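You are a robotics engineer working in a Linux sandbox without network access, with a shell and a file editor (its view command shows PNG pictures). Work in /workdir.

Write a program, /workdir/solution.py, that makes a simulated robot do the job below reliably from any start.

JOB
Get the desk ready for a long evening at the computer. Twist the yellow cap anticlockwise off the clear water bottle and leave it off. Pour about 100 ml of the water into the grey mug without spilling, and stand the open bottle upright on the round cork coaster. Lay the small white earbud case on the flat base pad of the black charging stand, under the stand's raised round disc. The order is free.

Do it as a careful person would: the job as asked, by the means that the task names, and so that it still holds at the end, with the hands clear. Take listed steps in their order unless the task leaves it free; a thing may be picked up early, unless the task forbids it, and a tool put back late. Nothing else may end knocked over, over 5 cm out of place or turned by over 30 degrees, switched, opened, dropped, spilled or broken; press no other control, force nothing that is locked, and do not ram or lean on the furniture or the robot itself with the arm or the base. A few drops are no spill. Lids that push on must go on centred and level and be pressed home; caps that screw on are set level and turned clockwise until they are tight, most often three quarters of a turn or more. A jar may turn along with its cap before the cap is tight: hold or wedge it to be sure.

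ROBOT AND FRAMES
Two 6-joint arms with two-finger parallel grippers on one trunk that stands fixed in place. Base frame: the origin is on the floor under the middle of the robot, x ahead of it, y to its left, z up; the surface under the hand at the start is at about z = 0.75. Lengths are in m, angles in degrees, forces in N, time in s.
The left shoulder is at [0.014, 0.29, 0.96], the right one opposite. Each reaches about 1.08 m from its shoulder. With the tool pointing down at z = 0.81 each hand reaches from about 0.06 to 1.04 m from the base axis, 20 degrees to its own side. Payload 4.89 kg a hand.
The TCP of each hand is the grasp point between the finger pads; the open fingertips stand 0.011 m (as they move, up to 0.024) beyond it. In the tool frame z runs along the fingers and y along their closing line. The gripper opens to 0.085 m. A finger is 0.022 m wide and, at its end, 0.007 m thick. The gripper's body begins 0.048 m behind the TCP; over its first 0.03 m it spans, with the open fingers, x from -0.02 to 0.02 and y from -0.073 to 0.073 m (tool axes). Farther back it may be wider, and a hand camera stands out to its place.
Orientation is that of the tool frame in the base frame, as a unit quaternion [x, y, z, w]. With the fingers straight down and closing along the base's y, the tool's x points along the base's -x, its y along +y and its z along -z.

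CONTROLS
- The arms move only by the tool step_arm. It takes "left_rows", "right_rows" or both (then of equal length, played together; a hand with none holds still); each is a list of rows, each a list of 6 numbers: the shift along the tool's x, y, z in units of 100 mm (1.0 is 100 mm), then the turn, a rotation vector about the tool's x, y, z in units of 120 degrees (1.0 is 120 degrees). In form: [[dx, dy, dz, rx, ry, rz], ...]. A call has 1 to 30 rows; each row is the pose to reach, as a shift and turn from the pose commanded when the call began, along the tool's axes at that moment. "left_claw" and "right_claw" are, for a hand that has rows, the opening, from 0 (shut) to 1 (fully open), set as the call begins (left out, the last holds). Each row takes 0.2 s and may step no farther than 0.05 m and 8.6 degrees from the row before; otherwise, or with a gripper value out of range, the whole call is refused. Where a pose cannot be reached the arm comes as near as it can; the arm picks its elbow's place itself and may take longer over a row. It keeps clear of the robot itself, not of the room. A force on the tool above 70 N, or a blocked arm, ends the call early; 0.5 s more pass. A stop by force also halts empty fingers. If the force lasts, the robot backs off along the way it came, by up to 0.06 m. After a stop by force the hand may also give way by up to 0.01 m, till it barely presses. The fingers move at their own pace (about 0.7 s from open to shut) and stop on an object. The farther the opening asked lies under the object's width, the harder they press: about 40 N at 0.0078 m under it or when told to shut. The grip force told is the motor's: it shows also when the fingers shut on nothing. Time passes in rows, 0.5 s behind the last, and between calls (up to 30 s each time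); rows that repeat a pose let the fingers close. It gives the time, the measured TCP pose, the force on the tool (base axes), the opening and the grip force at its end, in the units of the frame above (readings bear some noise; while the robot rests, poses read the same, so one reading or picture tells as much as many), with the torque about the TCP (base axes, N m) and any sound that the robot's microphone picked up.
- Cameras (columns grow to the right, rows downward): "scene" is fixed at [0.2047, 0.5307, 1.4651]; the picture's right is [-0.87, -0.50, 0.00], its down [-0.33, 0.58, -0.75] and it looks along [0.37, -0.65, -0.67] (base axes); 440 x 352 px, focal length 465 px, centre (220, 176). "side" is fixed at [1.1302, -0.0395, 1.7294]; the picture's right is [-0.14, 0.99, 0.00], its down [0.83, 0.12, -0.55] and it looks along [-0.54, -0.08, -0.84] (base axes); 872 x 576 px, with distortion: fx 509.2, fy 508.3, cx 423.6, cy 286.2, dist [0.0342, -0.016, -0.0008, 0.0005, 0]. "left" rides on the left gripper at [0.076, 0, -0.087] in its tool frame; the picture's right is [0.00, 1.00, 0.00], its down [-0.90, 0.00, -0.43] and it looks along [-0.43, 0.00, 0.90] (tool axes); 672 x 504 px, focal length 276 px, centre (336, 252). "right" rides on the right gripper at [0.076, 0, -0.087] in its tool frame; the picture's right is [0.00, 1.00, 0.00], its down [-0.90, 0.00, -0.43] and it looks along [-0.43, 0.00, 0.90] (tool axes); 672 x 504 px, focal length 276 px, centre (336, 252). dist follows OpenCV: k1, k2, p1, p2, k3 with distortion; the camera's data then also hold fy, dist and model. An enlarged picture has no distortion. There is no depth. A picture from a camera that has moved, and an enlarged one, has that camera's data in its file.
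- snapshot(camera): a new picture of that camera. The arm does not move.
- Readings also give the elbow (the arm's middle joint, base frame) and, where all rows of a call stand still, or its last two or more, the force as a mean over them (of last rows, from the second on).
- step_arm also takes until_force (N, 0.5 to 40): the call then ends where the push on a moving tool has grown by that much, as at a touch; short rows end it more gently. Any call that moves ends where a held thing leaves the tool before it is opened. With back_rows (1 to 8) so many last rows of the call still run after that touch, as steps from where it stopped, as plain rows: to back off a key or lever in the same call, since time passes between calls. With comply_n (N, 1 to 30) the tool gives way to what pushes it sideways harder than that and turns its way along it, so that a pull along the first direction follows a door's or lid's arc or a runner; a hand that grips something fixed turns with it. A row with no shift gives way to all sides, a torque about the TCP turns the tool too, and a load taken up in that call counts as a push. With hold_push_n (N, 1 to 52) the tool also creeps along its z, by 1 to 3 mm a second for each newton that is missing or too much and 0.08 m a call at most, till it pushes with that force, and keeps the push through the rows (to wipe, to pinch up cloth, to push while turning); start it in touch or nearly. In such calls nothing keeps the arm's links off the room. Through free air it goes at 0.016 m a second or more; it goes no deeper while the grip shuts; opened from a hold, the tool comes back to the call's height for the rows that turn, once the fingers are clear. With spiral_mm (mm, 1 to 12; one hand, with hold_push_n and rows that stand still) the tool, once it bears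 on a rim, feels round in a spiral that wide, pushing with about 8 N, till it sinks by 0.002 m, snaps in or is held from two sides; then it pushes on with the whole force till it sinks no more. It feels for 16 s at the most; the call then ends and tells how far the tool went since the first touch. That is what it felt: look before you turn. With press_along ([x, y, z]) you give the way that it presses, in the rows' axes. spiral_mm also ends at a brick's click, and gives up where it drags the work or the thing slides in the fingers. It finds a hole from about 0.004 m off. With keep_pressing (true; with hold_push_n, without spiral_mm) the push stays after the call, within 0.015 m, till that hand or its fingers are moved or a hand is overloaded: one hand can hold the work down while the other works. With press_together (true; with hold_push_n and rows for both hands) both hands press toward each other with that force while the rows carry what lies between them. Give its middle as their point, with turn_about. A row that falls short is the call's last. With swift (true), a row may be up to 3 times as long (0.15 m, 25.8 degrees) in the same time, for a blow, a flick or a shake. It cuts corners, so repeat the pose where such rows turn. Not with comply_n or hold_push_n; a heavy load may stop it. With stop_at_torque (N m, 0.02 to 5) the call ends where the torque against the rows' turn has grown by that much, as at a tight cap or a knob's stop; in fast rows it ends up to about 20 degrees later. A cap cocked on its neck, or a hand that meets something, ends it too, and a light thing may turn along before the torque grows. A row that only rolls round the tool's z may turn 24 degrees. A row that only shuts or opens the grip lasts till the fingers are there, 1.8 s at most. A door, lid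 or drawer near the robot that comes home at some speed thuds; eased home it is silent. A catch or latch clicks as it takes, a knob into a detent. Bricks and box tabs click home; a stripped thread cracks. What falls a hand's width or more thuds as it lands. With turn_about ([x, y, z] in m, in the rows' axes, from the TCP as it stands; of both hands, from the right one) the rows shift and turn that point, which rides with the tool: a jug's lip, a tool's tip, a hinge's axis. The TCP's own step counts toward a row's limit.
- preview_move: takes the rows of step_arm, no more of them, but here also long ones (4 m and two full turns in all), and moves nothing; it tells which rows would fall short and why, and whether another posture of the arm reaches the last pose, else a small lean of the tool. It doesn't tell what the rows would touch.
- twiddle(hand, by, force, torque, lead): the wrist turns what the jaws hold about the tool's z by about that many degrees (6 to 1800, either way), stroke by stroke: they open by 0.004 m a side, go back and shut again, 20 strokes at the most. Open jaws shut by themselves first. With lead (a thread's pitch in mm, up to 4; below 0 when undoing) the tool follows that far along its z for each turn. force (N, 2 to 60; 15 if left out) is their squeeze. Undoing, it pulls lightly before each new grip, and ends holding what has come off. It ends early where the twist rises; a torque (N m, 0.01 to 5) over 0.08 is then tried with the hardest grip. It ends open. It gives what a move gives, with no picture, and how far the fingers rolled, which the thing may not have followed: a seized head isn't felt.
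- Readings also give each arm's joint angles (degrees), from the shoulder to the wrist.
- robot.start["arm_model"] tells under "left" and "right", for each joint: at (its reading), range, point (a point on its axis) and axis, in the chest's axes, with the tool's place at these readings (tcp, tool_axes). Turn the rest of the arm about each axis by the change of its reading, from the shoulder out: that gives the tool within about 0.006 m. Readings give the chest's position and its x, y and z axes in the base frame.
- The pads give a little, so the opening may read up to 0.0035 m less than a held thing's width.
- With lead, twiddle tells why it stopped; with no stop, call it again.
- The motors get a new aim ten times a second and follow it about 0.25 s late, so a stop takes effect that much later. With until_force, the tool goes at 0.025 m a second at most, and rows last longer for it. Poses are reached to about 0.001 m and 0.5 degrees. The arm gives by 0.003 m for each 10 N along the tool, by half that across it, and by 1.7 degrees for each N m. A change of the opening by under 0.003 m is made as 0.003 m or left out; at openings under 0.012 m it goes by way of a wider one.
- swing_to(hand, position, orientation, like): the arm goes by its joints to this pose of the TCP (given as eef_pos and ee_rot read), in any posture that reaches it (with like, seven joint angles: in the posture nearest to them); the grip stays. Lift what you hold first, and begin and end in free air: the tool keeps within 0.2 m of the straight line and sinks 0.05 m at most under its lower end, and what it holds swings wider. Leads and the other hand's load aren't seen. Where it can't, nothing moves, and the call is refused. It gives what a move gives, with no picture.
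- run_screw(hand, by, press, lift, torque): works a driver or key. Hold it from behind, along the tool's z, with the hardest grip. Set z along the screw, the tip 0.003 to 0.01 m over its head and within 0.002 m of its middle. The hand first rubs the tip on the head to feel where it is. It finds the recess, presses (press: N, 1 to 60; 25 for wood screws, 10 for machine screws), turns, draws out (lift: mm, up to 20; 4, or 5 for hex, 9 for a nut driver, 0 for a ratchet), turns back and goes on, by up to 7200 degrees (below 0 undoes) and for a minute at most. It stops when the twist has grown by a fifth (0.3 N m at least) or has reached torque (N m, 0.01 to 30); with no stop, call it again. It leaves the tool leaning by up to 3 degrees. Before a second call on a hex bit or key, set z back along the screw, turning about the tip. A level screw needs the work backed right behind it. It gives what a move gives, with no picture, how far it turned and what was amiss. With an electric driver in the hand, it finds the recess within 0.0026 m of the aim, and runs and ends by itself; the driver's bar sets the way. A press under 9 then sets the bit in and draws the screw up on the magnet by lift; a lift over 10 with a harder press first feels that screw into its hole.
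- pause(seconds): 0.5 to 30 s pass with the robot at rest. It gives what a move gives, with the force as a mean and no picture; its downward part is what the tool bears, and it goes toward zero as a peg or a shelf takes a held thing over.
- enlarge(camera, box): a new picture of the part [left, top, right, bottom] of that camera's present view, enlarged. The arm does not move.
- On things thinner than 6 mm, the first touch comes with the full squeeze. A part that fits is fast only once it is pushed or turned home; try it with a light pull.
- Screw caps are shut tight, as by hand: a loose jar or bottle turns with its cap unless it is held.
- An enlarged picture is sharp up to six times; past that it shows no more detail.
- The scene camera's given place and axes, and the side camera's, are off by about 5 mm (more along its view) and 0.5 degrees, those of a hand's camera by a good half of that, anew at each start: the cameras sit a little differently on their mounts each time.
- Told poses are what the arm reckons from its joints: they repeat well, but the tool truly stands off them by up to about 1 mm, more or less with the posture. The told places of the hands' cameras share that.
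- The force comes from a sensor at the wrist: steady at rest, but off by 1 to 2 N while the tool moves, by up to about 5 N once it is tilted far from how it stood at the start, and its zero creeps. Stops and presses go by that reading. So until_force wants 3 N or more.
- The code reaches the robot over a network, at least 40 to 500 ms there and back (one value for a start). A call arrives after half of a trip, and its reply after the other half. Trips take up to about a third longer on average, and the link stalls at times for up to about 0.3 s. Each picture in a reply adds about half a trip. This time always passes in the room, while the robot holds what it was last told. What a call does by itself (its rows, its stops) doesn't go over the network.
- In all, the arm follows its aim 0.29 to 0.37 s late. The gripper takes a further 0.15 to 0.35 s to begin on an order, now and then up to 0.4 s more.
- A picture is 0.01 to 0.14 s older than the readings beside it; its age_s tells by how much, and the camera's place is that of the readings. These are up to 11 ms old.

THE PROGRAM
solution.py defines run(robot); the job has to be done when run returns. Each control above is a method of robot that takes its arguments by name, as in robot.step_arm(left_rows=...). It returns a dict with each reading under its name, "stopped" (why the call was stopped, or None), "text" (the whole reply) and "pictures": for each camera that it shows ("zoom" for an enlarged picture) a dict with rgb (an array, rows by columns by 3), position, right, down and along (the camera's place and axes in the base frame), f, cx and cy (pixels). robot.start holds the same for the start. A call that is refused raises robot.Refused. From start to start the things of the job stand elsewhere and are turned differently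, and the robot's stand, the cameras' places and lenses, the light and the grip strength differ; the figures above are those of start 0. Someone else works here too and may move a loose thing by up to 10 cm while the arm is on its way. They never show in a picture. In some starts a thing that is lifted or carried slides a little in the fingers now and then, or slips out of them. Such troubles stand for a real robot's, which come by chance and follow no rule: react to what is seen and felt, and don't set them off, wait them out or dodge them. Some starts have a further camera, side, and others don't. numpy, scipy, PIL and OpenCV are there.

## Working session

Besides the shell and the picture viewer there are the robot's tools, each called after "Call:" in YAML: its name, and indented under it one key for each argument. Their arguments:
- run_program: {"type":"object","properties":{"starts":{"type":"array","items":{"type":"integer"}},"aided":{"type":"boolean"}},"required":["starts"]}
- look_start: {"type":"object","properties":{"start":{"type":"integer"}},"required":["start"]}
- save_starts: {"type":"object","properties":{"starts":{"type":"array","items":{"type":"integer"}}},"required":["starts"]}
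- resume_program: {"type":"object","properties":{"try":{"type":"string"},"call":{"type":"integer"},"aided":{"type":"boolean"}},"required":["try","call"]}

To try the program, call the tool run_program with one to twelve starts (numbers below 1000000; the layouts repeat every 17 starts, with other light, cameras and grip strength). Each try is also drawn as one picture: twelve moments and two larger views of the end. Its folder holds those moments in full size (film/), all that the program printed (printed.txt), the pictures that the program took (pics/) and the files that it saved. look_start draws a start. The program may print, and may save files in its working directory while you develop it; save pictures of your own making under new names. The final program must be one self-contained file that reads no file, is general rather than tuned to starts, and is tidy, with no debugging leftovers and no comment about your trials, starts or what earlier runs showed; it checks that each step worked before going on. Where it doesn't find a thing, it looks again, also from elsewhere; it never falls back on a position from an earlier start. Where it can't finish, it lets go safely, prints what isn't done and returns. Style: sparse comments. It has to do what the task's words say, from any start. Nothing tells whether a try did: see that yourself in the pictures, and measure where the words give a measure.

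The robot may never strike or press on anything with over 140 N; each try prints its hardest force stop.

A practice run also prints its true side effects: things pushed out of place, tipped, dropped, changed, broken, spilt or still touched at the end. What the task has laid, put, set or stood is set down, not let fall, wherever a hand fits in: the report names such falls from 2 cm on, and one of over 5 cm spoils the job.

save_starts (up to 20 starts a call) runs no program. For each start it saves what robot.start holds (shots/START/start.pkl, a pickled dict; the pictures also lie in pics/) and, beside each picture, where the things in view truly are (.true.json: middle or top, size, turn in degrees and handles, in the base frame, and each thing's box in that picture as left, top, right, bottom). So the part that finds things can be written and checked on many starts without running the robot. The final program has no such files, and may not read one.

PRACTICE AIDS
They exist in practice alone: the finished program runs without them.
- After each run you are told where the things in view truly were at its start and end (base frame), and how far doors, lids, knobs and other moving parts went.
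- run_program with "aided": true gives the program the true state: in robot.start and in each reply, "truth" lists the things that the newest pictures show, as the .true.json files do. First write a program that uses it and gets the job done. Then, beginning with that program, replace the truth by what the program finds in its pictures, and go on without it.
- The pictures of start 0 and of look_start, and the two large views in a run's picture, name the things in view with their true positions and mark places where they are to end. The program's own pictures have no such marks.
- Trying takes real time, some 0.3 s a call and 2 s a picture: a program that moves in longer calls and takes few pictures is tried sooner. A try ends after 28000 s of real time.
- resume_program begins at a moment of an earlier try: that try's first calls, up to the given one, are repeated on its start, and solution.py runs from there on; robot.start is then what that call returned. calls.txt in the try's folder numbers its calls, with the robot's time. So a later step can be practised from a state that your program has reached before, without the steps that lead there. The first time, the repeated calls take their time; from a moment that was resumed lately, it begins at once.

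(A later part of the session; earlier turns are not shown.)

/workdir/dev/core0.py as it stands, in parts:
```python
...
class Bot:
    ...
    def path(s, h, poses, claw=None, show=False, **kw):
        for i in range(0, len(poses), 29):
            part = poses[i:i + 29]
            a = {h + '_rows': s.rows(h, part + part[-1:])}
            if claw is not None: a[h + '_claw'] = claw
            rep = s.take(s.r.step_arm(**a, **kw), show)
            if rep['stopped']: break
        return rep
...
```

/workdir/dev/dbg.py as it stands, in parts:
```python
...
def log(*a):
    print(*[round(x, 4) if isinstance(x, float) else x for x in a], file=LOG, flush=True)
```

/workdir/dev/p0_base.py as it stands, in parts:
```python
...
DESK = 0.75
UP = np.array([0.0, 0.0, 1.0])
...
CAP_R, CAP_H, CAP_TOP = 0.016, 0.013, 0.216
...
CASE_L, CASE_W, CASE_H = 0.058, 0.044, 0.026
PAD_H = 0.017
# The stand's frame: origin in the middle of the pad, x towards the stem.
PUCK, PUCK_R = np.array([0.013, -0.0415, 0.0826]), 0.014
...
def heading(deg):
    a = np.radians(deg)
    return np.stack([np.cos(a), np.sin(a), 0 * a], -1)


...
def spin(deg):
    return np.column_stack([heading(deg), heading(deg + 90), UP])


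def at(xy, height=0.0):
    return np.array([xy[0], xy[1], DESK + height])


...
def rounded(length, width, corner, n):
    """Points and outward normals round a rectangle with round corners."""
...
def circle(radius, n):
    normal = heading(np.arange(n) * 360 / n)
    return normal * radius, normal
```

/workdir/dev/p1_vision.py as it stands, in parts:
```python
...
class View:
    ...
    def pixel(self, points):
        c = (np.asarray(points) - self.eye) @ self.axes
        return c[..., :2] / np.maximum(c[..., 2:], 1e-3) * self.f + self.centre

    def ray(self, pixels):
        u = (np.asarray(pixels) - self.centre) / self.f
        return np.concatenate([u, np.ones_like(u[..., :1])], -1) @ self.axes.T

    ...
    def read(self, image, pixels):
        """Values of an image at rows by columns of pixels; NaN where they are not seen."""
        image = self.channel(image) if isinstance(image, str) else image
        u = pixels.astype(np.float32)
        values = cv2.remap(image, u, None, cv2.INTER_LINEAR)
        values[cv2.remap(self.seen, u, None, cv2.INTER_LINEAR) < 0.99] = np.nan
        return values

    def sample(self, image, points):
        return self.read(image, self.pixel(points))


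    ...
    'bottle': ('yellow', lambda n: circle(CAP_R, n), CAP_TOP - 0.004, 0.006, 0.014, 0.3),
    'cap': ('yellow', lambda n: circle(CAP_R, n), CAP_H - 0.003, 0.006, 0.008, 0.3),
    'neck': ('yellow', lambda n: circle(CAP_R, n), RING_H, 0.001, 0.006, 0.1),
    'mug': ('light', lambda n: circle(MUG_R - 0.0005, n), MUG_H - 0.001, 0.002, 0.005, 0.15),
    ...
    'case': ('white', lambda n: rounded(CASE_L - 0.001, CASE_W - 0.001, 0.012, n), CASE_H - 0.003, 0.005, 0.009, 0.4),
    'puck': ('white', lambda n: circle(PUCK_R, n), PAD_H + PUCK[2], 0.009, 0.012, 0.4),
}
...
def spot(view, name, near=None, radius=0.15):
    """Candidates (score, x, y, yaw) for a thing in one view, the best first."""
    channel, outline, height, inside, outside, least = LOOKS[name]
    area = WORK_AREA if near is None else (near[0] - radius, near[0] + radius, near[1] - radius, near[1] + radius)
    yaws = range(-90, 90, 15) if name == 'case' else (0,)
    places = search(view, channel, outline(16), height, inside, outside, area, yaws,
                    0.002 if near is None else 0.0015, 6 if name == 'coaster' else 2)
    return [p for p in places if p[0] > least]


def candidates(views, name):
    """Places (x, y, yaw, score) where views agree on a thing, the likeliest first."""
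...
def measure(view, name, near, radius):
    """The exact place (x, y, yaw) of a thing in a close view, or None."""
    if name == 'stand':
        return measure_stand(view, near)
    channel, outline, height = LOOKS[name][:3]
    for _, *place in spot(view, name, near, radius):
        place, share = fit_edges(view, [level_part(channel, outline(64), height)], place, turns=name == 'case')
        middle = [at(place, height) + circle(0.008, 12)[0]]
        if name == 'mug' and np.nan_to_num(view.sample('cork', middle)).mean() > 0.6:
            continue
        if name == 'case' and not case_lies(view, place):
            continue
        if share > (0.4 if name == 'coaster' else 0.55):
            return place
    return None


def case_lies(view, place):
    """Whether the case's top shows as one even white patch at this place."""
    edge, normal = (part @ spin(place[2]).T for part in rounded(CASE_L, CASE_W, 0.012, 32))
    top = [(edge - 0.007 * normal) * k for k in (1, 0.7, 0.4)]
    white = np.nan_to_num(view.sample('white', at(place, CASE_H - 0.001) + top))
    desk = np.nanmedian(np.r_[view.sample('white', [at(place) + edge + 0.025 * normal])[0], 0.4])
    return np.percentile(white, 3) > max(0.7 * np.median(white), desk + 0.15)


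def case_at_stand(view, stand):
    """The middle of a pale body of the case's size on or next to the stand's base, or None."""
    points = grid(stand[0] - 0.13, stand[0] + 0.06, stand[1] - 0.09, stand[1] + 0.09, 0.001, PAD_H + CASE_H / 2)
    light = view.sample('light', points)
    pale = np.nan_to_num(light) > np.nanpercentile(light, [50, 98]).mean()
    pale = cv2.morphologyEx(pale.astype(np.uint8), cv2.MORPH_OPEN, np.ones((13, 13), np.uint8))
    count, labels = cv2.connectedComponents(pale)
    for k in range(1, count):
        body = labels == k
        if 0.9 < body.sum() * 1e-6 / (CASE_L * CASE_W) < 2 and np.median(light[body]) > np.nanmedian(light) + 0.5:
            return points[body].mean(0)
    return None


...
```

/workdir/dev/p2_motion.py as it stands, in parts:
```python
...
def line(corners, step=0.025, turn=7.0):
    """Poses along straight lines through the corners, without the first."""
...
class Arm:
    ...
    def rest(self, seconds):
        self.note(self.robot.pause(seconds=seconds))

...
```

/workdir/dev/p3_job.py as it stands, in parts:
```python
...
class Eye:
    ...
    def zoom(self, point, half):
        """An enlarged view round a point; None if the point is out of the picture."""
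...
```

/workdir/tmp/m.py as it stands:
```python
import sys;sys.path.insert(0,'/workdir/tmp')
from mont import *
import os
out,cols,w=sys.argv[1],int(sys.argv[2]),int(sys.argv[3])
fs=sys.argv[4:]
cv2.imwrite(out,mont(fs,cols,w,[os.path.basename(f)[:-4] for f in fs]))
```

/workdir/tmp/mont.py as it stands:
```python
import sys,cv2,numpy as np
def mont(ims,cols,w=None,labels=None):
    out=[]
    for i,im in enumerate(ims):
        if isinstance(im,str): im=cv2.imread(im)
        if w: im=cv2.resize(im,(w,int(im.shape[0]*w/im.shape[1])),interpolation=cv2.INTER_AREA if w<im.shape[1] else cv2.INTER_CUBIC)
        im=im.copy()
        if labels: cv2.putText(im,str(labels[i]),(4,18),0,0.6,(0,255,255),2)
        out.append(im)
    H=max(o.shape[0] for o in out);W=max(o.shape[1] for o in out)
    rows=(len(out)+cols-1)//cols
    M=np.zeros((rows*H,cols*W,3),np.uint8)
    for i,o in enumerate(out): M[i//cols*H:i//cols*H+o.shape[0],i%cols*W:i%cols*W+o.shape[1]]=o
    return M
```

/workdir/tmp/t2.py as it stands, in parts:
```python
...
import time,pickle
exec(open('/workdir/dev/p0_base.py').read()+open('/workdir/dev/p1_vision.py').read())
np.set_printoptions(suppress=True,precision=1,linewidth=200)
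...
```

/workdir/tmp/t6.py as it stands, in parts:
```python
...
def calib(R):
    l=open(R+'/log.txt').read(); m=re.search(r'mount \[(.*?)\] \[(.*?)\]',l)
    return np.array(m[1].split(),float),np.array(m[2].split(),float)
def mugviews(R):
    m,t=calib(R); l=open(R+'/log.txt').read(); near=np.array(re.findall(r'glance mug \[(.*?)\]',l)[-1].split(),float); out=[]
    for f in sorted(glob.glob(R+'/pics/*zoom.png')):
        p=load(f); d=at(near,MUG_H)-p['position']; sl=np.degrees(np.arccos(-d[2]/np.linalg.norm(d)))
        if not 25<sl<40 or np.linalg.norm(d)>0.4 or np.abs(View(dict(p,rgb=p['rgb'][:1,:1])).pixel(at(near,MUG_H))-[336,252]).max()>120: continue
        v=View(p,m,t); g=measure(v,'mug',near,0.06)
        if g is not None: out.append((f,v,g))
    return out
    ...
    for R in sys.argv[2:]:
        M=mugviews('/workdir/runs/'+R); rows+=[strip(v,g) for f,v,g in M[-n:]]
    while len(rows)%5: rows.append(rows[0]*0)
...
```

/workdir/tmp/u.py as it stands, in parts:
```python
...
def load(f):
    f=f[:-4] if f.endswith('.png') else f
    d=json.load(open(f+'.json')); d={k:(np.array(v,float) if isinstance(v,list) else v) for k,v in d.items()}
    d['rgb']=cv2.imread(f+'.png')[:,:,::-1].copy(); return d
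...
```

```bash
cd /workdir; ls runs/013_start66 runs/013_start66/pics | tr '\n' ' ' | cut -c1-2500; echo; tail -30 runs/013_start66/log.txt | cut -c1-200; grep -n "glance case" runs/013_start58/log.txt runs/012_start55/log.txt; ls runs/012_start55/pics | tr '\n' ' '
```

```text
runs/013_start66: calls.txt film film.png log.txt pics printed.txt solution.py  runs/013_start66/pics: 000_left.json 000_left.png 000_right.json 000_right.png 000_scene.json 000_scene.png 000_side.json 000_side.png 005_right.json 005_right.png 007_right.json 007_right.png 010_right.json 010_right.png 012_right.json 012_right.png 015_right.json 015_right.png 018_zoom.json 018_zoom.png 020_zoom.json 020_zoom.png 023_zoom.json 023_zoom.png 025_zoom.json 025_zoom.png 035_zoom.json 035_zoom.png 038_zoom.json 038_zoom.png 040_zoom.json 040_zoom.png 041_left.json 041_left.png 044_left.json 044_left.png 047_zoom.json 047_zoom.png 068_zoom.json 068_zoom.png 070_zoom.json 070_zoom.png 075_left.json 075_left.png 078_zoom.json 078_zoom.png 082_zoom.json 082_zoom.png 086_zoom.json 086_zoom.png 089_zoom.json 089_zoom.png 093_zoom.json 093_zoom.png 096_zoom.json 096_zoom.png 100_zoom.json 100_zoom.png 102_zoom.json 102_zoom.png 106_left.json 106_left.png 108_zoom.json 108_zoom.png 114_left.json 114_left.png 120_zoom.json 120_zoom.png 122_zoom.json 122_zoom.png 124_zoom.json 124_zoom.png 126_zoom.json 126_zoom.png 128_zoom.json 128_zoom.png 132_zoom.json 132_zoom.png 134_zoom.json 134_zoom.png 137_right.json 137_right.png 151_zoom.json 151_zoom.png 153_zoom.json 153_zoom.png 155_zoom.json 155_zoom.png 156_right.json 156_right.png 158_zoom.json 158_zoom.png 161_right.json 161_right.png 163_right.json 163_right.png 165_right.json 165_right.png 167_right.json 167_right.png 169_right.json 169_right.png 172_zoom.json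 172_zoom.png 174_zoom.json 174_zoom.png 176_zoom.json 176_zoom.png 179_right.json 179_right.png 181_right.json 181_right.png 183_right.json 183_right.png 185_right.json 185_right.png 187_right.json 187_right.png 190_zoom.json 190_zoom.png 192_zoom.json 192_zoom.png 194_zoom.json 194_zoom.png 199_zoom.json 199_zoom.png 201_zoom.json 201_zoom.png 203_zoom.json 203_zoom.png 205_zoom.json 205_zoom.png 207_zoom.json 207_zoom.png 210_right.json 210_right.png 212_right.json 212_right.png 214_right.json 214_right.png 216_right.json 216_right.png 218_right.json 218_right.png 221_zoom.json 221_zoom.png 223_zoom.json 223_zoom.png 225_zoom.json 225_zoom.png 229_zoom.json 229_zoom.png 231_zoom.json 231_zoom.png 234_zoom.json 234_zoom.png 236_zoom.json 236_zoom.png 238_zoom.json 238_zoom.png 240_right.json 240_right.png 242_right.json 242_right.png 244_right.json 244_right.png 247_right.json 247_right.png 249_right.json 249_right.png 251_zoom.json 251_zoom.png 253_zoom.json 253

glance case [ 0.878 -0.21 ] None
glance case [ 0.858 -0.44 ] None
glance case [ 0.618 -0.468] None
glance case [ 0.88 -0.21] None
glance case [ 0.855 -0.442] None
glance case [0.634 0.346] None
trouble the case was not found
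glance mug [ 0.5219 -0.1717] [ 0.5217 -0.1719  0.    ]
glance stand [ 0.9983 -0.0752] [ 0.9985 -0.0755 11.2508]
on pad None [ 0.9985 -0.0755 11.2508]
glance case [ 0.88 -0.21] None
glance case [ 0.855 -0.442] None
glance case [0.634 0.346] None
glance case [ 0.86  -0.442] None
glance case [ 0.88  -0.212] None
glance case [ 0.976 -0.604] None
trouble the case was not found
glance mug [ 0.5217 -0.1719] [ 0.522  -0.1717  0.    ]
glance stand [ 0.9985 -0.0755] [ 0.9981 -0.0754 11.2239]
on pad None [ 0.9981 -0.0754 11.2239]
glance case [ 0.86  -0.442] None
glance case [ 0.88  -0.212] None
glance case [ 0.976 -0.604] None
glance case [ 0.856 -0.442] None
glance case [ 0.878 -0.21 ] None
glance case [ 0.992 -0.608] None
trouble the case was not found
glance bottle [0.6447 0.3034] [0.6443 0.3035 0.    ]
glance coaster [0.6401 0.3011] [0.6401 0.3014 0.    ]
bottle on coaster [0.6443 0.3035 0.    ] [0.6401 0.3014 0.    ]
runs/013_start58/log.txt:54:glance case [ 0.524 -0.102] [  0.5239  -0.1016 -11.2375]
runs/012_start55/log.txt:62:glance case [ 0.682 -0.29 ] [ 0.6825 -0.2891  3.9881]
runs/012_start55/log.txt:69:glance case [ 0.682 -0.29 ] None
runs/012_start55/log.txt:70:glance case [ 0.83 -0.21] None
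runs/012_start55/log.txt:71:glance case [ 0.805 -0.442] None
runs/012_start55/log.txt:72:glance case [ 0.716 -0.108] [  0.715   -0.1103 -89.3387]
runs/012_start55/log.txt:76:glance case [ 0.715  -0.1103] [  0.7167  -0.1052 -89.5533]
runs/012_start55/log.txt:82:glance case [ 0.62 -0.14] [ 0.6176 -0.1405 76.0902]
000_left.json 000_left.png 000_right.json 000_right.png 000_scene.json 000_scene.png 000_side.json 000_side.png 005_right.json 005_right.png 007_right.json 007_right.png 010_right.json 010_right.png 012_right.json 012_right.png 015_right.json 015_right.png 018_zoom.json 018_zoom.png 020_zoom.json 020_zoom.png 023_zoom.json 023_zoom.png 025_zoom.json 025_zoom.png 035_zoom.json 035_zoom.png 038_zoom.json 038_zoom.png 040_zoom.json 040_zoom.png 041_left.json 041_left.png 044_left.json 044_left.png 047_zoom.json 047_zoom.png 068_zoom.json 068_zoom.png 070_zoom.json 070_zoom.png 076_left.json 076_left.png 078_zoom.json 078_zoom.png 082_zoom.json 082_zoom.png 086_zoom.json 086_zoom.png 089_zoom.json 089_zoom.png 093_zoom.json 093_zoom.png 096_zoom.json 096_zoom.png 100_zoom.json 100_zoom.png 103_zoom.json 103_zoom.png 107_zoom.json 107_zoom.png 110_zoom.json 110_zoom.png 114_zoom.json 114_zoom.png 116_zoom.json 116_zoom.png 121_left.json 121_left.png 123_zoom.json 123_zoom.png 129_left.json 129_left.png 135_zoom.json 135_zoom.png 137_zoom.json 137_zoom.png 139_zoom.json 139_zoom.png 141_zoom.json 141_zoom.png 143_zoom.json 143_zoom.png 147_zoom.json 147_zoom.png 149_zoom.json 149_zoom.png 158_zoom.json 158_zoom.png 160_zoom.json 160_zoom.png 163_zoom.json 163_zoom.png 165_zoom.json 165_zoom.png 167_zoom.json 167_zoom.png 169_right.json 169_right.png 171_right.json 171_right.png 174_right.json 174_right.png 176_right.json 176_right.png 178_right.json 178_right.png 180_zoom.json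 180_zoom.png 184_zoom.json 184_zoom.png 186_zoom.json 186_zoom.png 192_zoom.json 192_zoom.png 195_zoom.json 195_zoom.png 198_zoom.json 198_zoom.png 210_zoom.json 210_zoom.png 213_zoom.json 213_zoom.png 215_zoom.json 215_zoom.png 221_right.json 221_right.png 231_zoom.json 231_zoom.png 236_zoom.json 236_zoom.png 238_zoom.json 238_zoom.png 240_zoom.json 240_zoom.png 242_zoom.json 242_zoom.png 
```

```bash
cd /workdir; A=runs/013_start66/pics; B=runs/012_start55/pics; python3 tmp/m.py tmp/a.png 4 448 $A/128_zoom.png $A/132_zoom.png $A/134_zoom.png $A/137_right.png $A/156_right.png $A/176_zoom.png $B/143_zoom.png $B/184_zoom.png $B/192_zoom.png $B/210_zoom.png $B/215_zoom.png $B/231_zoom.png
```

```text
(no output)
```

View /workdir/tmp/a.png

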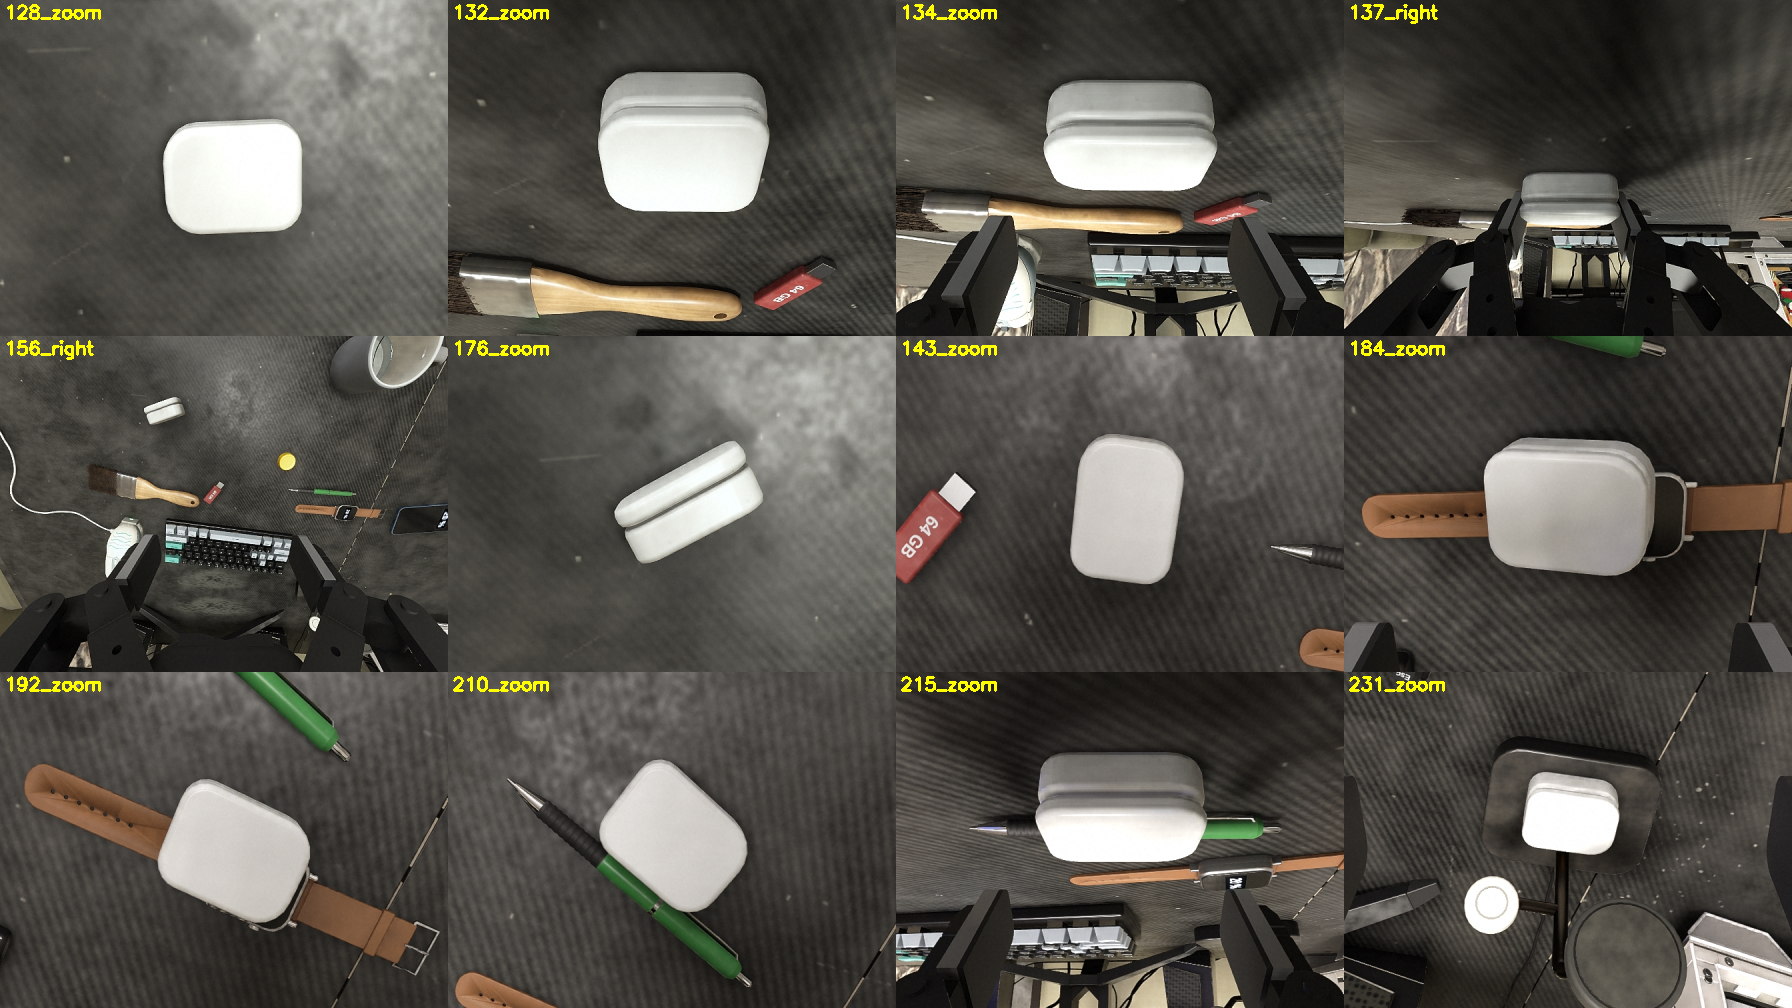

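```bash
cd /workdir; cat > tmp/t13.py <<'E'
import sys; sys.path.insert(0,'/workdir/tmp')
from t6 import *
import warnings; warnings.simplefilter('ignore')
rows=[]
for R in sorted(sum([glob.glob('/workdir/runs/'+a) for a in sys.argv[1:]],[])):
    m,t=calib(R); l=open(R+'/log.txt').read()
    gl=[np.array(x.split(),float) for x in re.findall(r'glance case .*? \[(.*?)\]',l)]
    if not gl: continue
    case=gl[-1]; n=0
    for f in sorted(glob.glob(R+'/pics/*zoom.png')):
        j=json.load(open(f[:-4]+'.json')); d=at(case,CASE_H)-np.array(j['position'])
        if np.linalg.norm(d)>0.19 or np.linalg.norm(d[:2])<0.08: continue
        v=View(load(f),m,t)
        if not case_lies(v,case): continue
        ax=heading(case[2]); nrm=heading(case[2]+90); nrm=nrm*np.sign(nrm@(v.eye-at(case)))
        h=np.arange(-0.004,0.03,0.00025)
        pts=at(case)+nrm*(CASE_W/2-0.001)+h[:,None,None]*UP+np.linspace(-0.014,0.014,15)[:,None]*ax
        pr=np.nanmedian(v.sample('light',pts),axis=1)
        cl=cv2.morphologyEx(pr[:,None].astype(np.float32),cv2.MORPH_BLACKHAT,np.ones((17,1),np.uint8))[:,0]
        ok=(h>0.005)&(h<0.021)
        el=np.degrees(np.arcsin(-d[2]/np.linalg.norm(d)))
        print(R[-2:],f[-12:-9],'elev %.0f'%el,'seam %.1f depth %.2f'%(h[ok][cl[ok].argmax()]*1000,cl[ok].max()), 'low half %.2f'%cl[(h>0.006)&(h<0.013)].max())
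        pl=np.full((160,300,3),255,np.uint8)
        for z in (0,0.01,0.016,0.026): x=int((z+0.004)/0.034*300); cv2.line(pl,(x,0),(x,200),(200,200,200))
        cv2.polylines(pl,[np.c_[(h+0.004)/0.034*300,80-(pr-np.nanmedian(pr))*100].astype(np.int32)],False,(255,0,0)); cv2.putText(pl,R[-2:]+' %.0f'%el,(5,20),0,0.6,(0,0,255),1); rows.append(pl)
while len(rows)%6: rows.append(rows[0]*0)
cv2.imwrite('/workdir/tmp/a.png',np.vstack([np.hstack(rows[i:i+6]) for i in range(0,len(rows),6)]))
E
python3 tmp/t13.py '012_*' '013_*'
```

```text
53 138 elev 45 seam 19.5 depth 0.19 low half 0.01
53 140 elev 24 seam 18.0 depth 0.54 low half 0.03
55 213 elev 45 seam 18.8 depth 0.19 low half 0.02
55 215 elev 24 seam 18.3 depth 0.40 low half 0.01
56 146 elev 45 seam 19.0 depth 0.12 low half 0.01
56 148 elev 24 seam 17.3 depth 0.42 low half 0.02
57 138 elev 45 seam 17.0 depth 0.21 low half 0.02
57 140 elev 24 seam 17.0 depth 0.38 low half 0.02
58 132 elev 45 seam 19.0 depth 0.15 low half 0.02
58 134 elev 24 seam 17.5 depth 0.40 low half 0.02
59 134 elev 45 seam 16.8 depth 0.13 low half 0.04
59 136 elev 24 seam 17.5 depth 0.50 low half 0.04
60 143 elev 46 seam 20.8 depth 0.20 low half 0.01
60 145 elev 25 seam 20.0 depth 0.60 low half 0.01
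61 141 elev 45 seam 19.5 depth 0.17 low half 0.01
61 143 elev 24 seam 18.3 depth 0.47 low half 0.01
62 158 elev 45 seam 19.3 depth 0.25 low half 0.02
62 160 elev 24 seam 18.0 depth 0.43 low half 0.01
63 143 elev 45 seam 20.8 depth 0.18 low half 0.01
63 145 elev 24 seam 19.3 depth 0.38 low half 0.02
64 129 elev 45 seam 19.3 depth 0.17 low half 0.01
64 131 elev 25 seam 18.5 depth 0.54 low half 0.02
65 131 elev 45 seam 20.0 depth 0.20 low half 0.01
65 133 elev 24 seam 18.8 depth 0.53 low half 0.01
66 132 elev 45 seam 20.0 depth 0.29 low half 0.00
66 134 elev 24 seam 18.8 depth 0.47 low half 0.01
67 168 elev 45 seam 18.5 depth 0.17 low half 0.01
67 170 elev 24 seam 17.5 depth 0.52 low half 0.02
```

View /workdir/tmp/a.png

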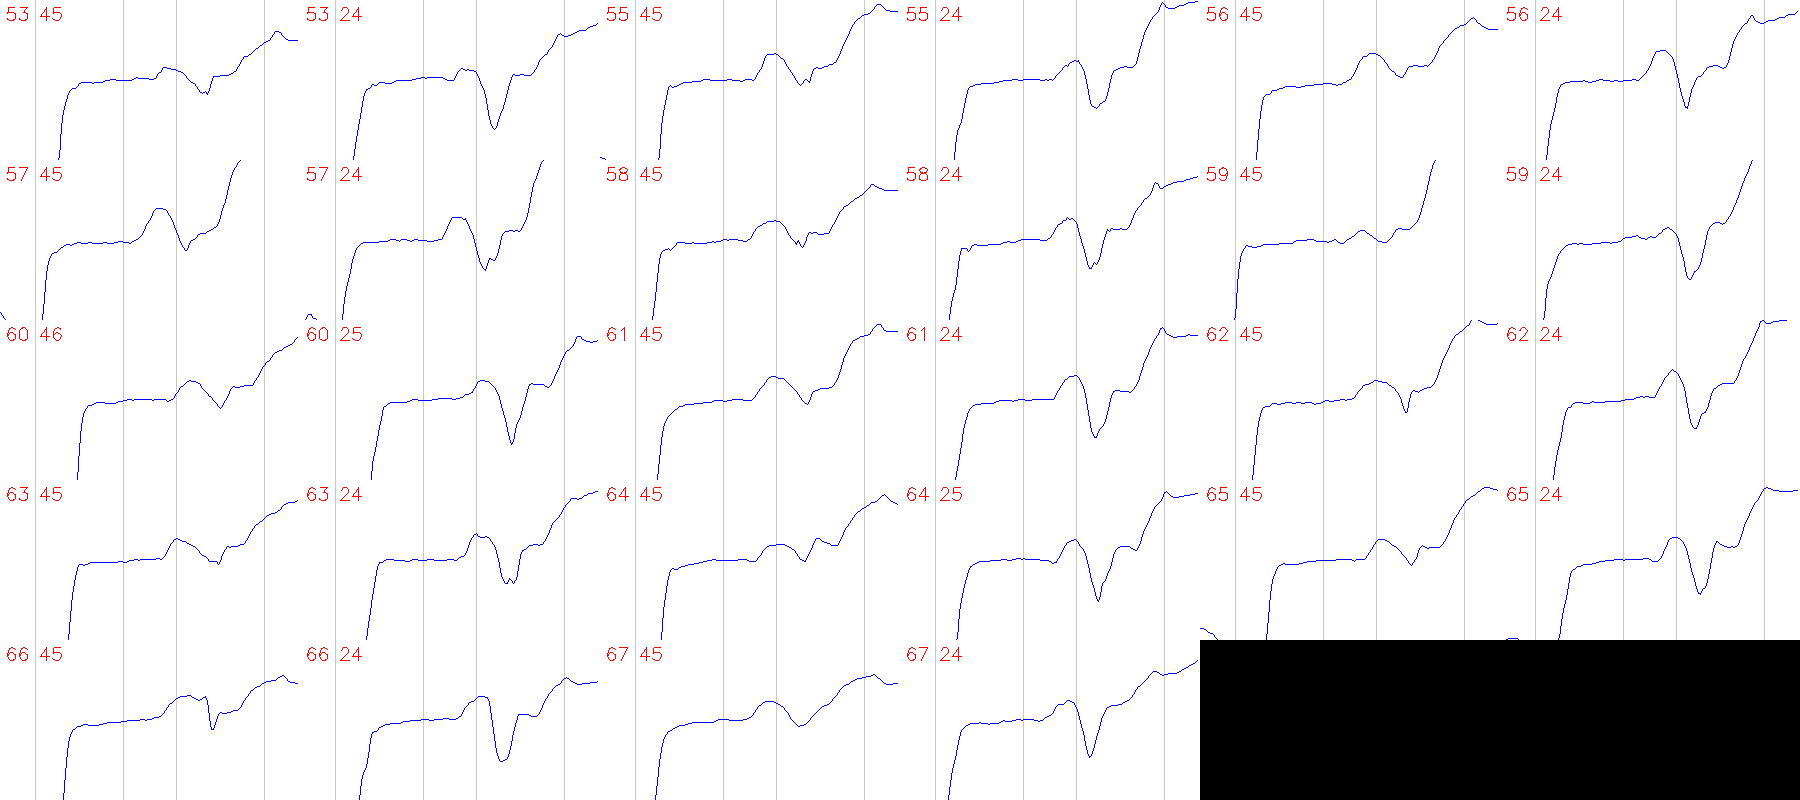

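```bash
cd /workdir; cp -r dev dev_bak2; python3 - <<'E'
p='dev/p0_base.py'; s=open(p).read()
s=s.replace("""PAD_H = 0.017
""","""# Length, width and height of the case as it may come to rest.
STANCES = {'case': (CASE_L, CASE_W, CASE_H), 'case on edge': (CASE_L, CASE_H, CASE_W),
           'case on end': (CASE_W, CASE_H, CASE_L)}
PAD_H = 0.017
""")
open(p,'w').write(s)
p='dev/p1_vision.py'; s=open(p).read()
s=s.replace("""    'cap': ('yellow', lambda n: circle(CAP_R, n), CAP_H - 0.003, 0.006, 0.008, 0.3),
""","")
s=s.replace("""    'puck': (""","""    'case on edge': ('white', lambda n: rounded(CASE_L - 0.001, CASE_H, 0.005, n), CASE_W - 0.012, 0.005, 0.009, 0.4),
    'case on end': ('white', lambda n: rounded(CASE_W - 0.001, CASE_H, 0.005, n), CASE_L - 0.012, 0.005, 0.009, 0.4),
    'puck': (""")
s=s.replace("if name == 'case' else (0,)","if name in STANCES else (0,)")
s=s.replace("turns=name == 'case')","turns=name in STANCES)")
s=s.replace("""        if name == 'case' and not case_lies(view, place):
            continue
""","""        if name in STANCES and not case_shows(view, place, name):
            continue
        if name in STANCES and name != 'case' and lid_side(view, place, name) is None:
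            continue
""")
old=s[s.index("def case_lies("):s.index("def case_at_stand")]
new='''def case_shows(view, place, stance):
    """Whether the case's top shows evenly white at this place."""
    length, width, height = STANCES[stance]
    edge, normal = rounded(length, width, 0.012, 32)
    if stance == 'case':
        top = np.array([(edge - 0.007 * normal) * k for k in (1, 0.7, 0.4)])
    else:
        top = np.array([np.linspace([0.011 - length / 2, y, 0], [length / 2 - 0.011, y, 0], 20) for y in (-0.008, 0.008)])
    turned = spin(place[2]).T
    white = np.nan_to_num(view.sample('white', at(place, height - 0.001) + top @ turned))
    desk = np.nanmedian(np.r_[view.sample('white', [at(place) + (edge + 0.025 * normal) @ turned])[0], 0.4])
    return np.percentile(white, 3) > max(0.7 * np.median(white), desk + 0.15)


def lid_comes_first(view, edge, across, along):
    """Whether the thin lid lies between this edge of the case and its dark seam; None if no seam shows."""
    steps = np.arange(-0.006, 0.027, 0.00025)
    points = edge + steps[:, None, None] * across + np.linspace(-0.009, 0.009, 11)[:, None] * along
    light = np.median(np.nan_to_num(view.sample('light', points)), axis=1).astype(np.float32)
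    offsets = steps - steps[np.argmax(light[6:54] - light[:48]) + 3]
    dips = cv2.morphologyEx(light[:, None], cv2.MORPH_BLACKHAT, np.ones((21, 1), np.uint8))[:, 0]
    dips[(offsets < 0.006) | (offsets > 0.02)] = 0
    log('seam', offsets[dips.argmax()], dips.max())  # dbg
    return bool(offsets[dips.argmax()] < CASE_H / 2) if dips.max() > 0.1 else None


def lid_side(view, place, stance):
    """The bearing that the lid of a standing case faces; None if unclear."""
    far = place[2] + math.copysign(90, heading(place[2] + 90) @ (at(place) - view.eye))
    edge = at(place, STANCES[stance][2] - 0.002) + heading(far) * CASE_H / 2
    first = lid_comes_first(view, edge, -heading(far), heading(place[2]))
    return None if first is None else far + 180 * (not first)


def upside_down(view, place):
    near = place[2] + math.copysign(90, heading(place[2] + 90) @ (view.eye - at(place)))
    return lid_comes_first(view, at(place, 0.002) + heading(near) * (CASE_W / 2 - 0.001), UP, heading(place[2]))


'''
s=s.replace(old,new); open(p,'w').write(s)
E
cat > tmp/t14.py <<'E'
import sys; sys.path.insert(0,'/workdir/tmp')
import t2; t2.log=lambda *a: print('   ',*[round(float(x),4) if not isinstance(x,str) else x for x in a])
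from t6 import *
import warnings; warnings.simplefilter('ignore')
np.set_printoptions(precision=3)
R='/workdir/runs/013_start66'; m,t=calib(R)
for ids in ((161,163,165,167,169),(179,181,183,185,187),(210,212,214,216,218)):
    V=[View(load(f'{R}/pics/{i}_right.png'),m,t) for i in ids]
    for look in STANCES: print(look,candidates(V,look)[:4])
v=View(load(f'{R}/pics/156_right.png'),m,t)
for look in STANCES: print(look,np.array(spot(v,look,(0.66,-0.36))))
for f in sorted(glob.glob(R+'/pics/1[5-9]*zoom.png')):
    p=load(f); v=View(p,m,t); r=v.ray(np.array([336.,252])); near=v.eye+r*(DESK+CASE_H-v.eye[2])/r[2]
    print(f[-12:],near[:2],[measure(v,look,near,0.07) for look in STANCES])
E
python3 tmp/t14.py
```

```text
case [array([ 0.878, -0.21 ,  0.   ,  1.912]), array([  0.858,  -0.44 , -90.   ,   1.321]), array([  0.618,  -0.468, -75.   ,   0.65 ]), array([  0.978,  -0.598, -90.   ,   0.615])]
case on edge [array([  0.616,  -0.466, -75.   ,   2.876]), array([ 0.872, -0.208, 15.   ,  1.891]), array([  0.848,  -0.34 , -90.   ,   1.525]), array([  1.11 ,  -0.142, -15.   ,   1.085])]
case on end [array([  0.613,  -0.457, -75.   ,   3.138]), array([  1.09 ,  -0.136, -15.   ,   1.32 ]), array([ 1.092, -0.106, 15.   ,  1.24 ]), array([ 1.074, -0.096, 30.   ,  1.2  ])]
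case [array([  0.88 ,  -0.21 , -15.   ,   2.621]), array([  0.855,  -0.442, -90.   ,   1.25 ]), array([ 0.632,  0.346, 15.   ,  0.593]), array([  0.654,   0.338, -30.   ,   0.583])]
case on edge [array([  0.616,  -0.468, -75.   ,   2.82 ]), array([  0.846,  -0.295, -90.   ,   1.319]), array([  0.846,  -0.361, -90.   ,   1.206]), array([ 1.1  , -0.076, 30.   ,  1.09 ])]
case on end [array([  0.614,  -0.458, -75.   ,   2.764]), array([ 1.06 , -0.101,  0.   ,  2.335]), array([  0.847,  -0.443, -90.   ,   1.34 ]), array([  0.882,  -0.206, -90.   ,   1.285])]
case [array([  0.86 ,  -0.442, -90.   ,   2.037]), array([ 0.88 , -0.212,  0.   ,  1.284]), array([  0.976,  -0.604, -90.   ,   0.64 ]), array([  0.992,  -0.584, -90.   ,   0.594])]
case on edge [array([  0.616,  -0.466, -60.   ,   1.906]), array([  0.846,  -0.34 , -90.   ,   1.482]), array([ 0.872, -0.207, 15.   ,  1.43 ]), array([  1.104,  -0.152, -30.   ,   1.111])]
case on end [array([  0.613,  -0.461, -75.   ,   1.856]), array([ 0.834,  0.395, 15.   ,  1.451]), array([  0.846,  -0.442, -90.   ,   1.251]), array([  1.086,  -0.142, -15.   ,   1.241])]
case []
case on edge [[  1.024   0.615  -0.468 -75.   ]]
case on end [[  1.054   0.616  -0.467 -60.   ]]
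151_zoom.png [ 0.532 -0.171] [None, None, None]
153_zoom.png [ 1.024 -0.068] [None, None, None]
155_zoom.png [ 0.657 -0.365] [None, None, None]
158_zoom.png [ 0.658 -0.364] [None, None, None]
172_zoom.png [ 0.88  -0.213] [None, None, None]
174_zoom.png [ 0.856 -0.445] [None, None, None]
    seam 0.0155 0.822
    seam 0.0148 0.8265
176_zoom.png [ 0.616 -0.472] [None, array([  0.616,  -0.465, -67.167]), array([  0.616,  -0.47 , -67.134])]
190_zoom.png [ 0.882 -0.213] [None, None, None]
192_zoom.png [ 0.853 -0.447] [None, None, None]
194_zoom.png [0.632 0.341] [None, None, None]
199_zoom.png [ 0.532 -0.17 ] [None, None, None]
```

```bash
cd /workdir; cat > tmp/t15.py <<'E'
import sys; sys.path.insert(0,'/workdir/tmp')
import t2; t2.log=lambda *a: None
from t6 import *
R='/workdir/runs/013_start66'; m,t=calib(R); print(m)
v=View(load(f'{R}/pics/176_zoom.png'),m,t); print(v.eye)
im=cv2.resize(np.clip(v.rgb,0,255).astype(np.uint8)[...,::-1],None,fx=2,fy=2)
for pl,col in (((0.616,-0.465,-67.1),(0,0,255)),((0.622,-0.462,-67.1),(0,255,0))):
  for h in (0.032,):
    o=rounded(0.058,0.026,0.004,60)[0]@spin(pl[2]).T+at(pl,h)
    cv2.polylines(im,[(v.pixel(o)*2).astype(np.int32)],True,col,1)
cv2.imwrite('/workdir/tmp/a.png',im[200:800,400:1250])
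E
python3 tmp/t15.py; ls runs/013_start66/film; cat shots/0/pics/*right.true.json | python3 -c "
import sys,json; d=json.load(sys.stdin); print(d)" | cut -c1-2500
```

```text
[-0. -0.  0. -0.  0. -0.]
[ 0.6 -0.5  1.1]
00_0s.png
01_20s.png
02_47s.png
03_64s.png
04_117s.png
05_138s.png
06_175s.png
07_214s.png
08_267s.png
09_317s.png
10_398s.png
11_457s.png
{'time_s': 0.0, 'things': [{'name': 'water bottle', 'centre': [0.492, -0.046, 0.856], 'size': [0.064, 0.064, 0.213], 'yaw': -132.0, 'tilt': 0, 'foot_top_z': [0.75, 0.963], 'box': [455, 161, 548, 218]}, {'name': 'mug', 'centre': [0.587, -0.364, 0.797], 'size': [0.116, 0.078, 0.095], 'yaw': 90.0, 'tilt': 0, 'foot_top_z': [0.75, 0.845], 'handles': [[0.587, -0.31, 0.805]], 'box': [270, 207, 336, 262]}, {'name': 'coaster', 'top': [0.504, 0.116, 0.756], 'size': [0.08, 0.08], 'yaw': 124.0}, {'name': 'earbud case', 'centre': [0.627, -0.252, 0.758], 'size': [0.058, 0.044, 0.016], 'yaw': -160.0, 'tilt': 0, 'foot_top_z': [0.75, 0.766], 'box': [348, 229, 370, 238]}, {'name': 'charging stand base pad', 'top': [0.947, -0.074, 0.767], 'size': [0.07, 0.056], 'yaw': -79.0}, {'name': 'lid', 'centre': [0.492, -0.046, 0.96], 'size': [0.032, 0.032, 0.013], 'yaw': -132.0, 'tilt': 0, 'foot_top_z': [0.953, 0.966], 'box': [528, 195, 561, 222]}, {'name': 'coaster', 'centre': [0.504, 0.116, 0.753], 'size': [0.1, 0.1, 0.006], 'yaw': 124.0, 'tilt': 0, 'foot_top_z': [0.75, 0.756], 'box': [526, 157, 582, 205]}]}
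```

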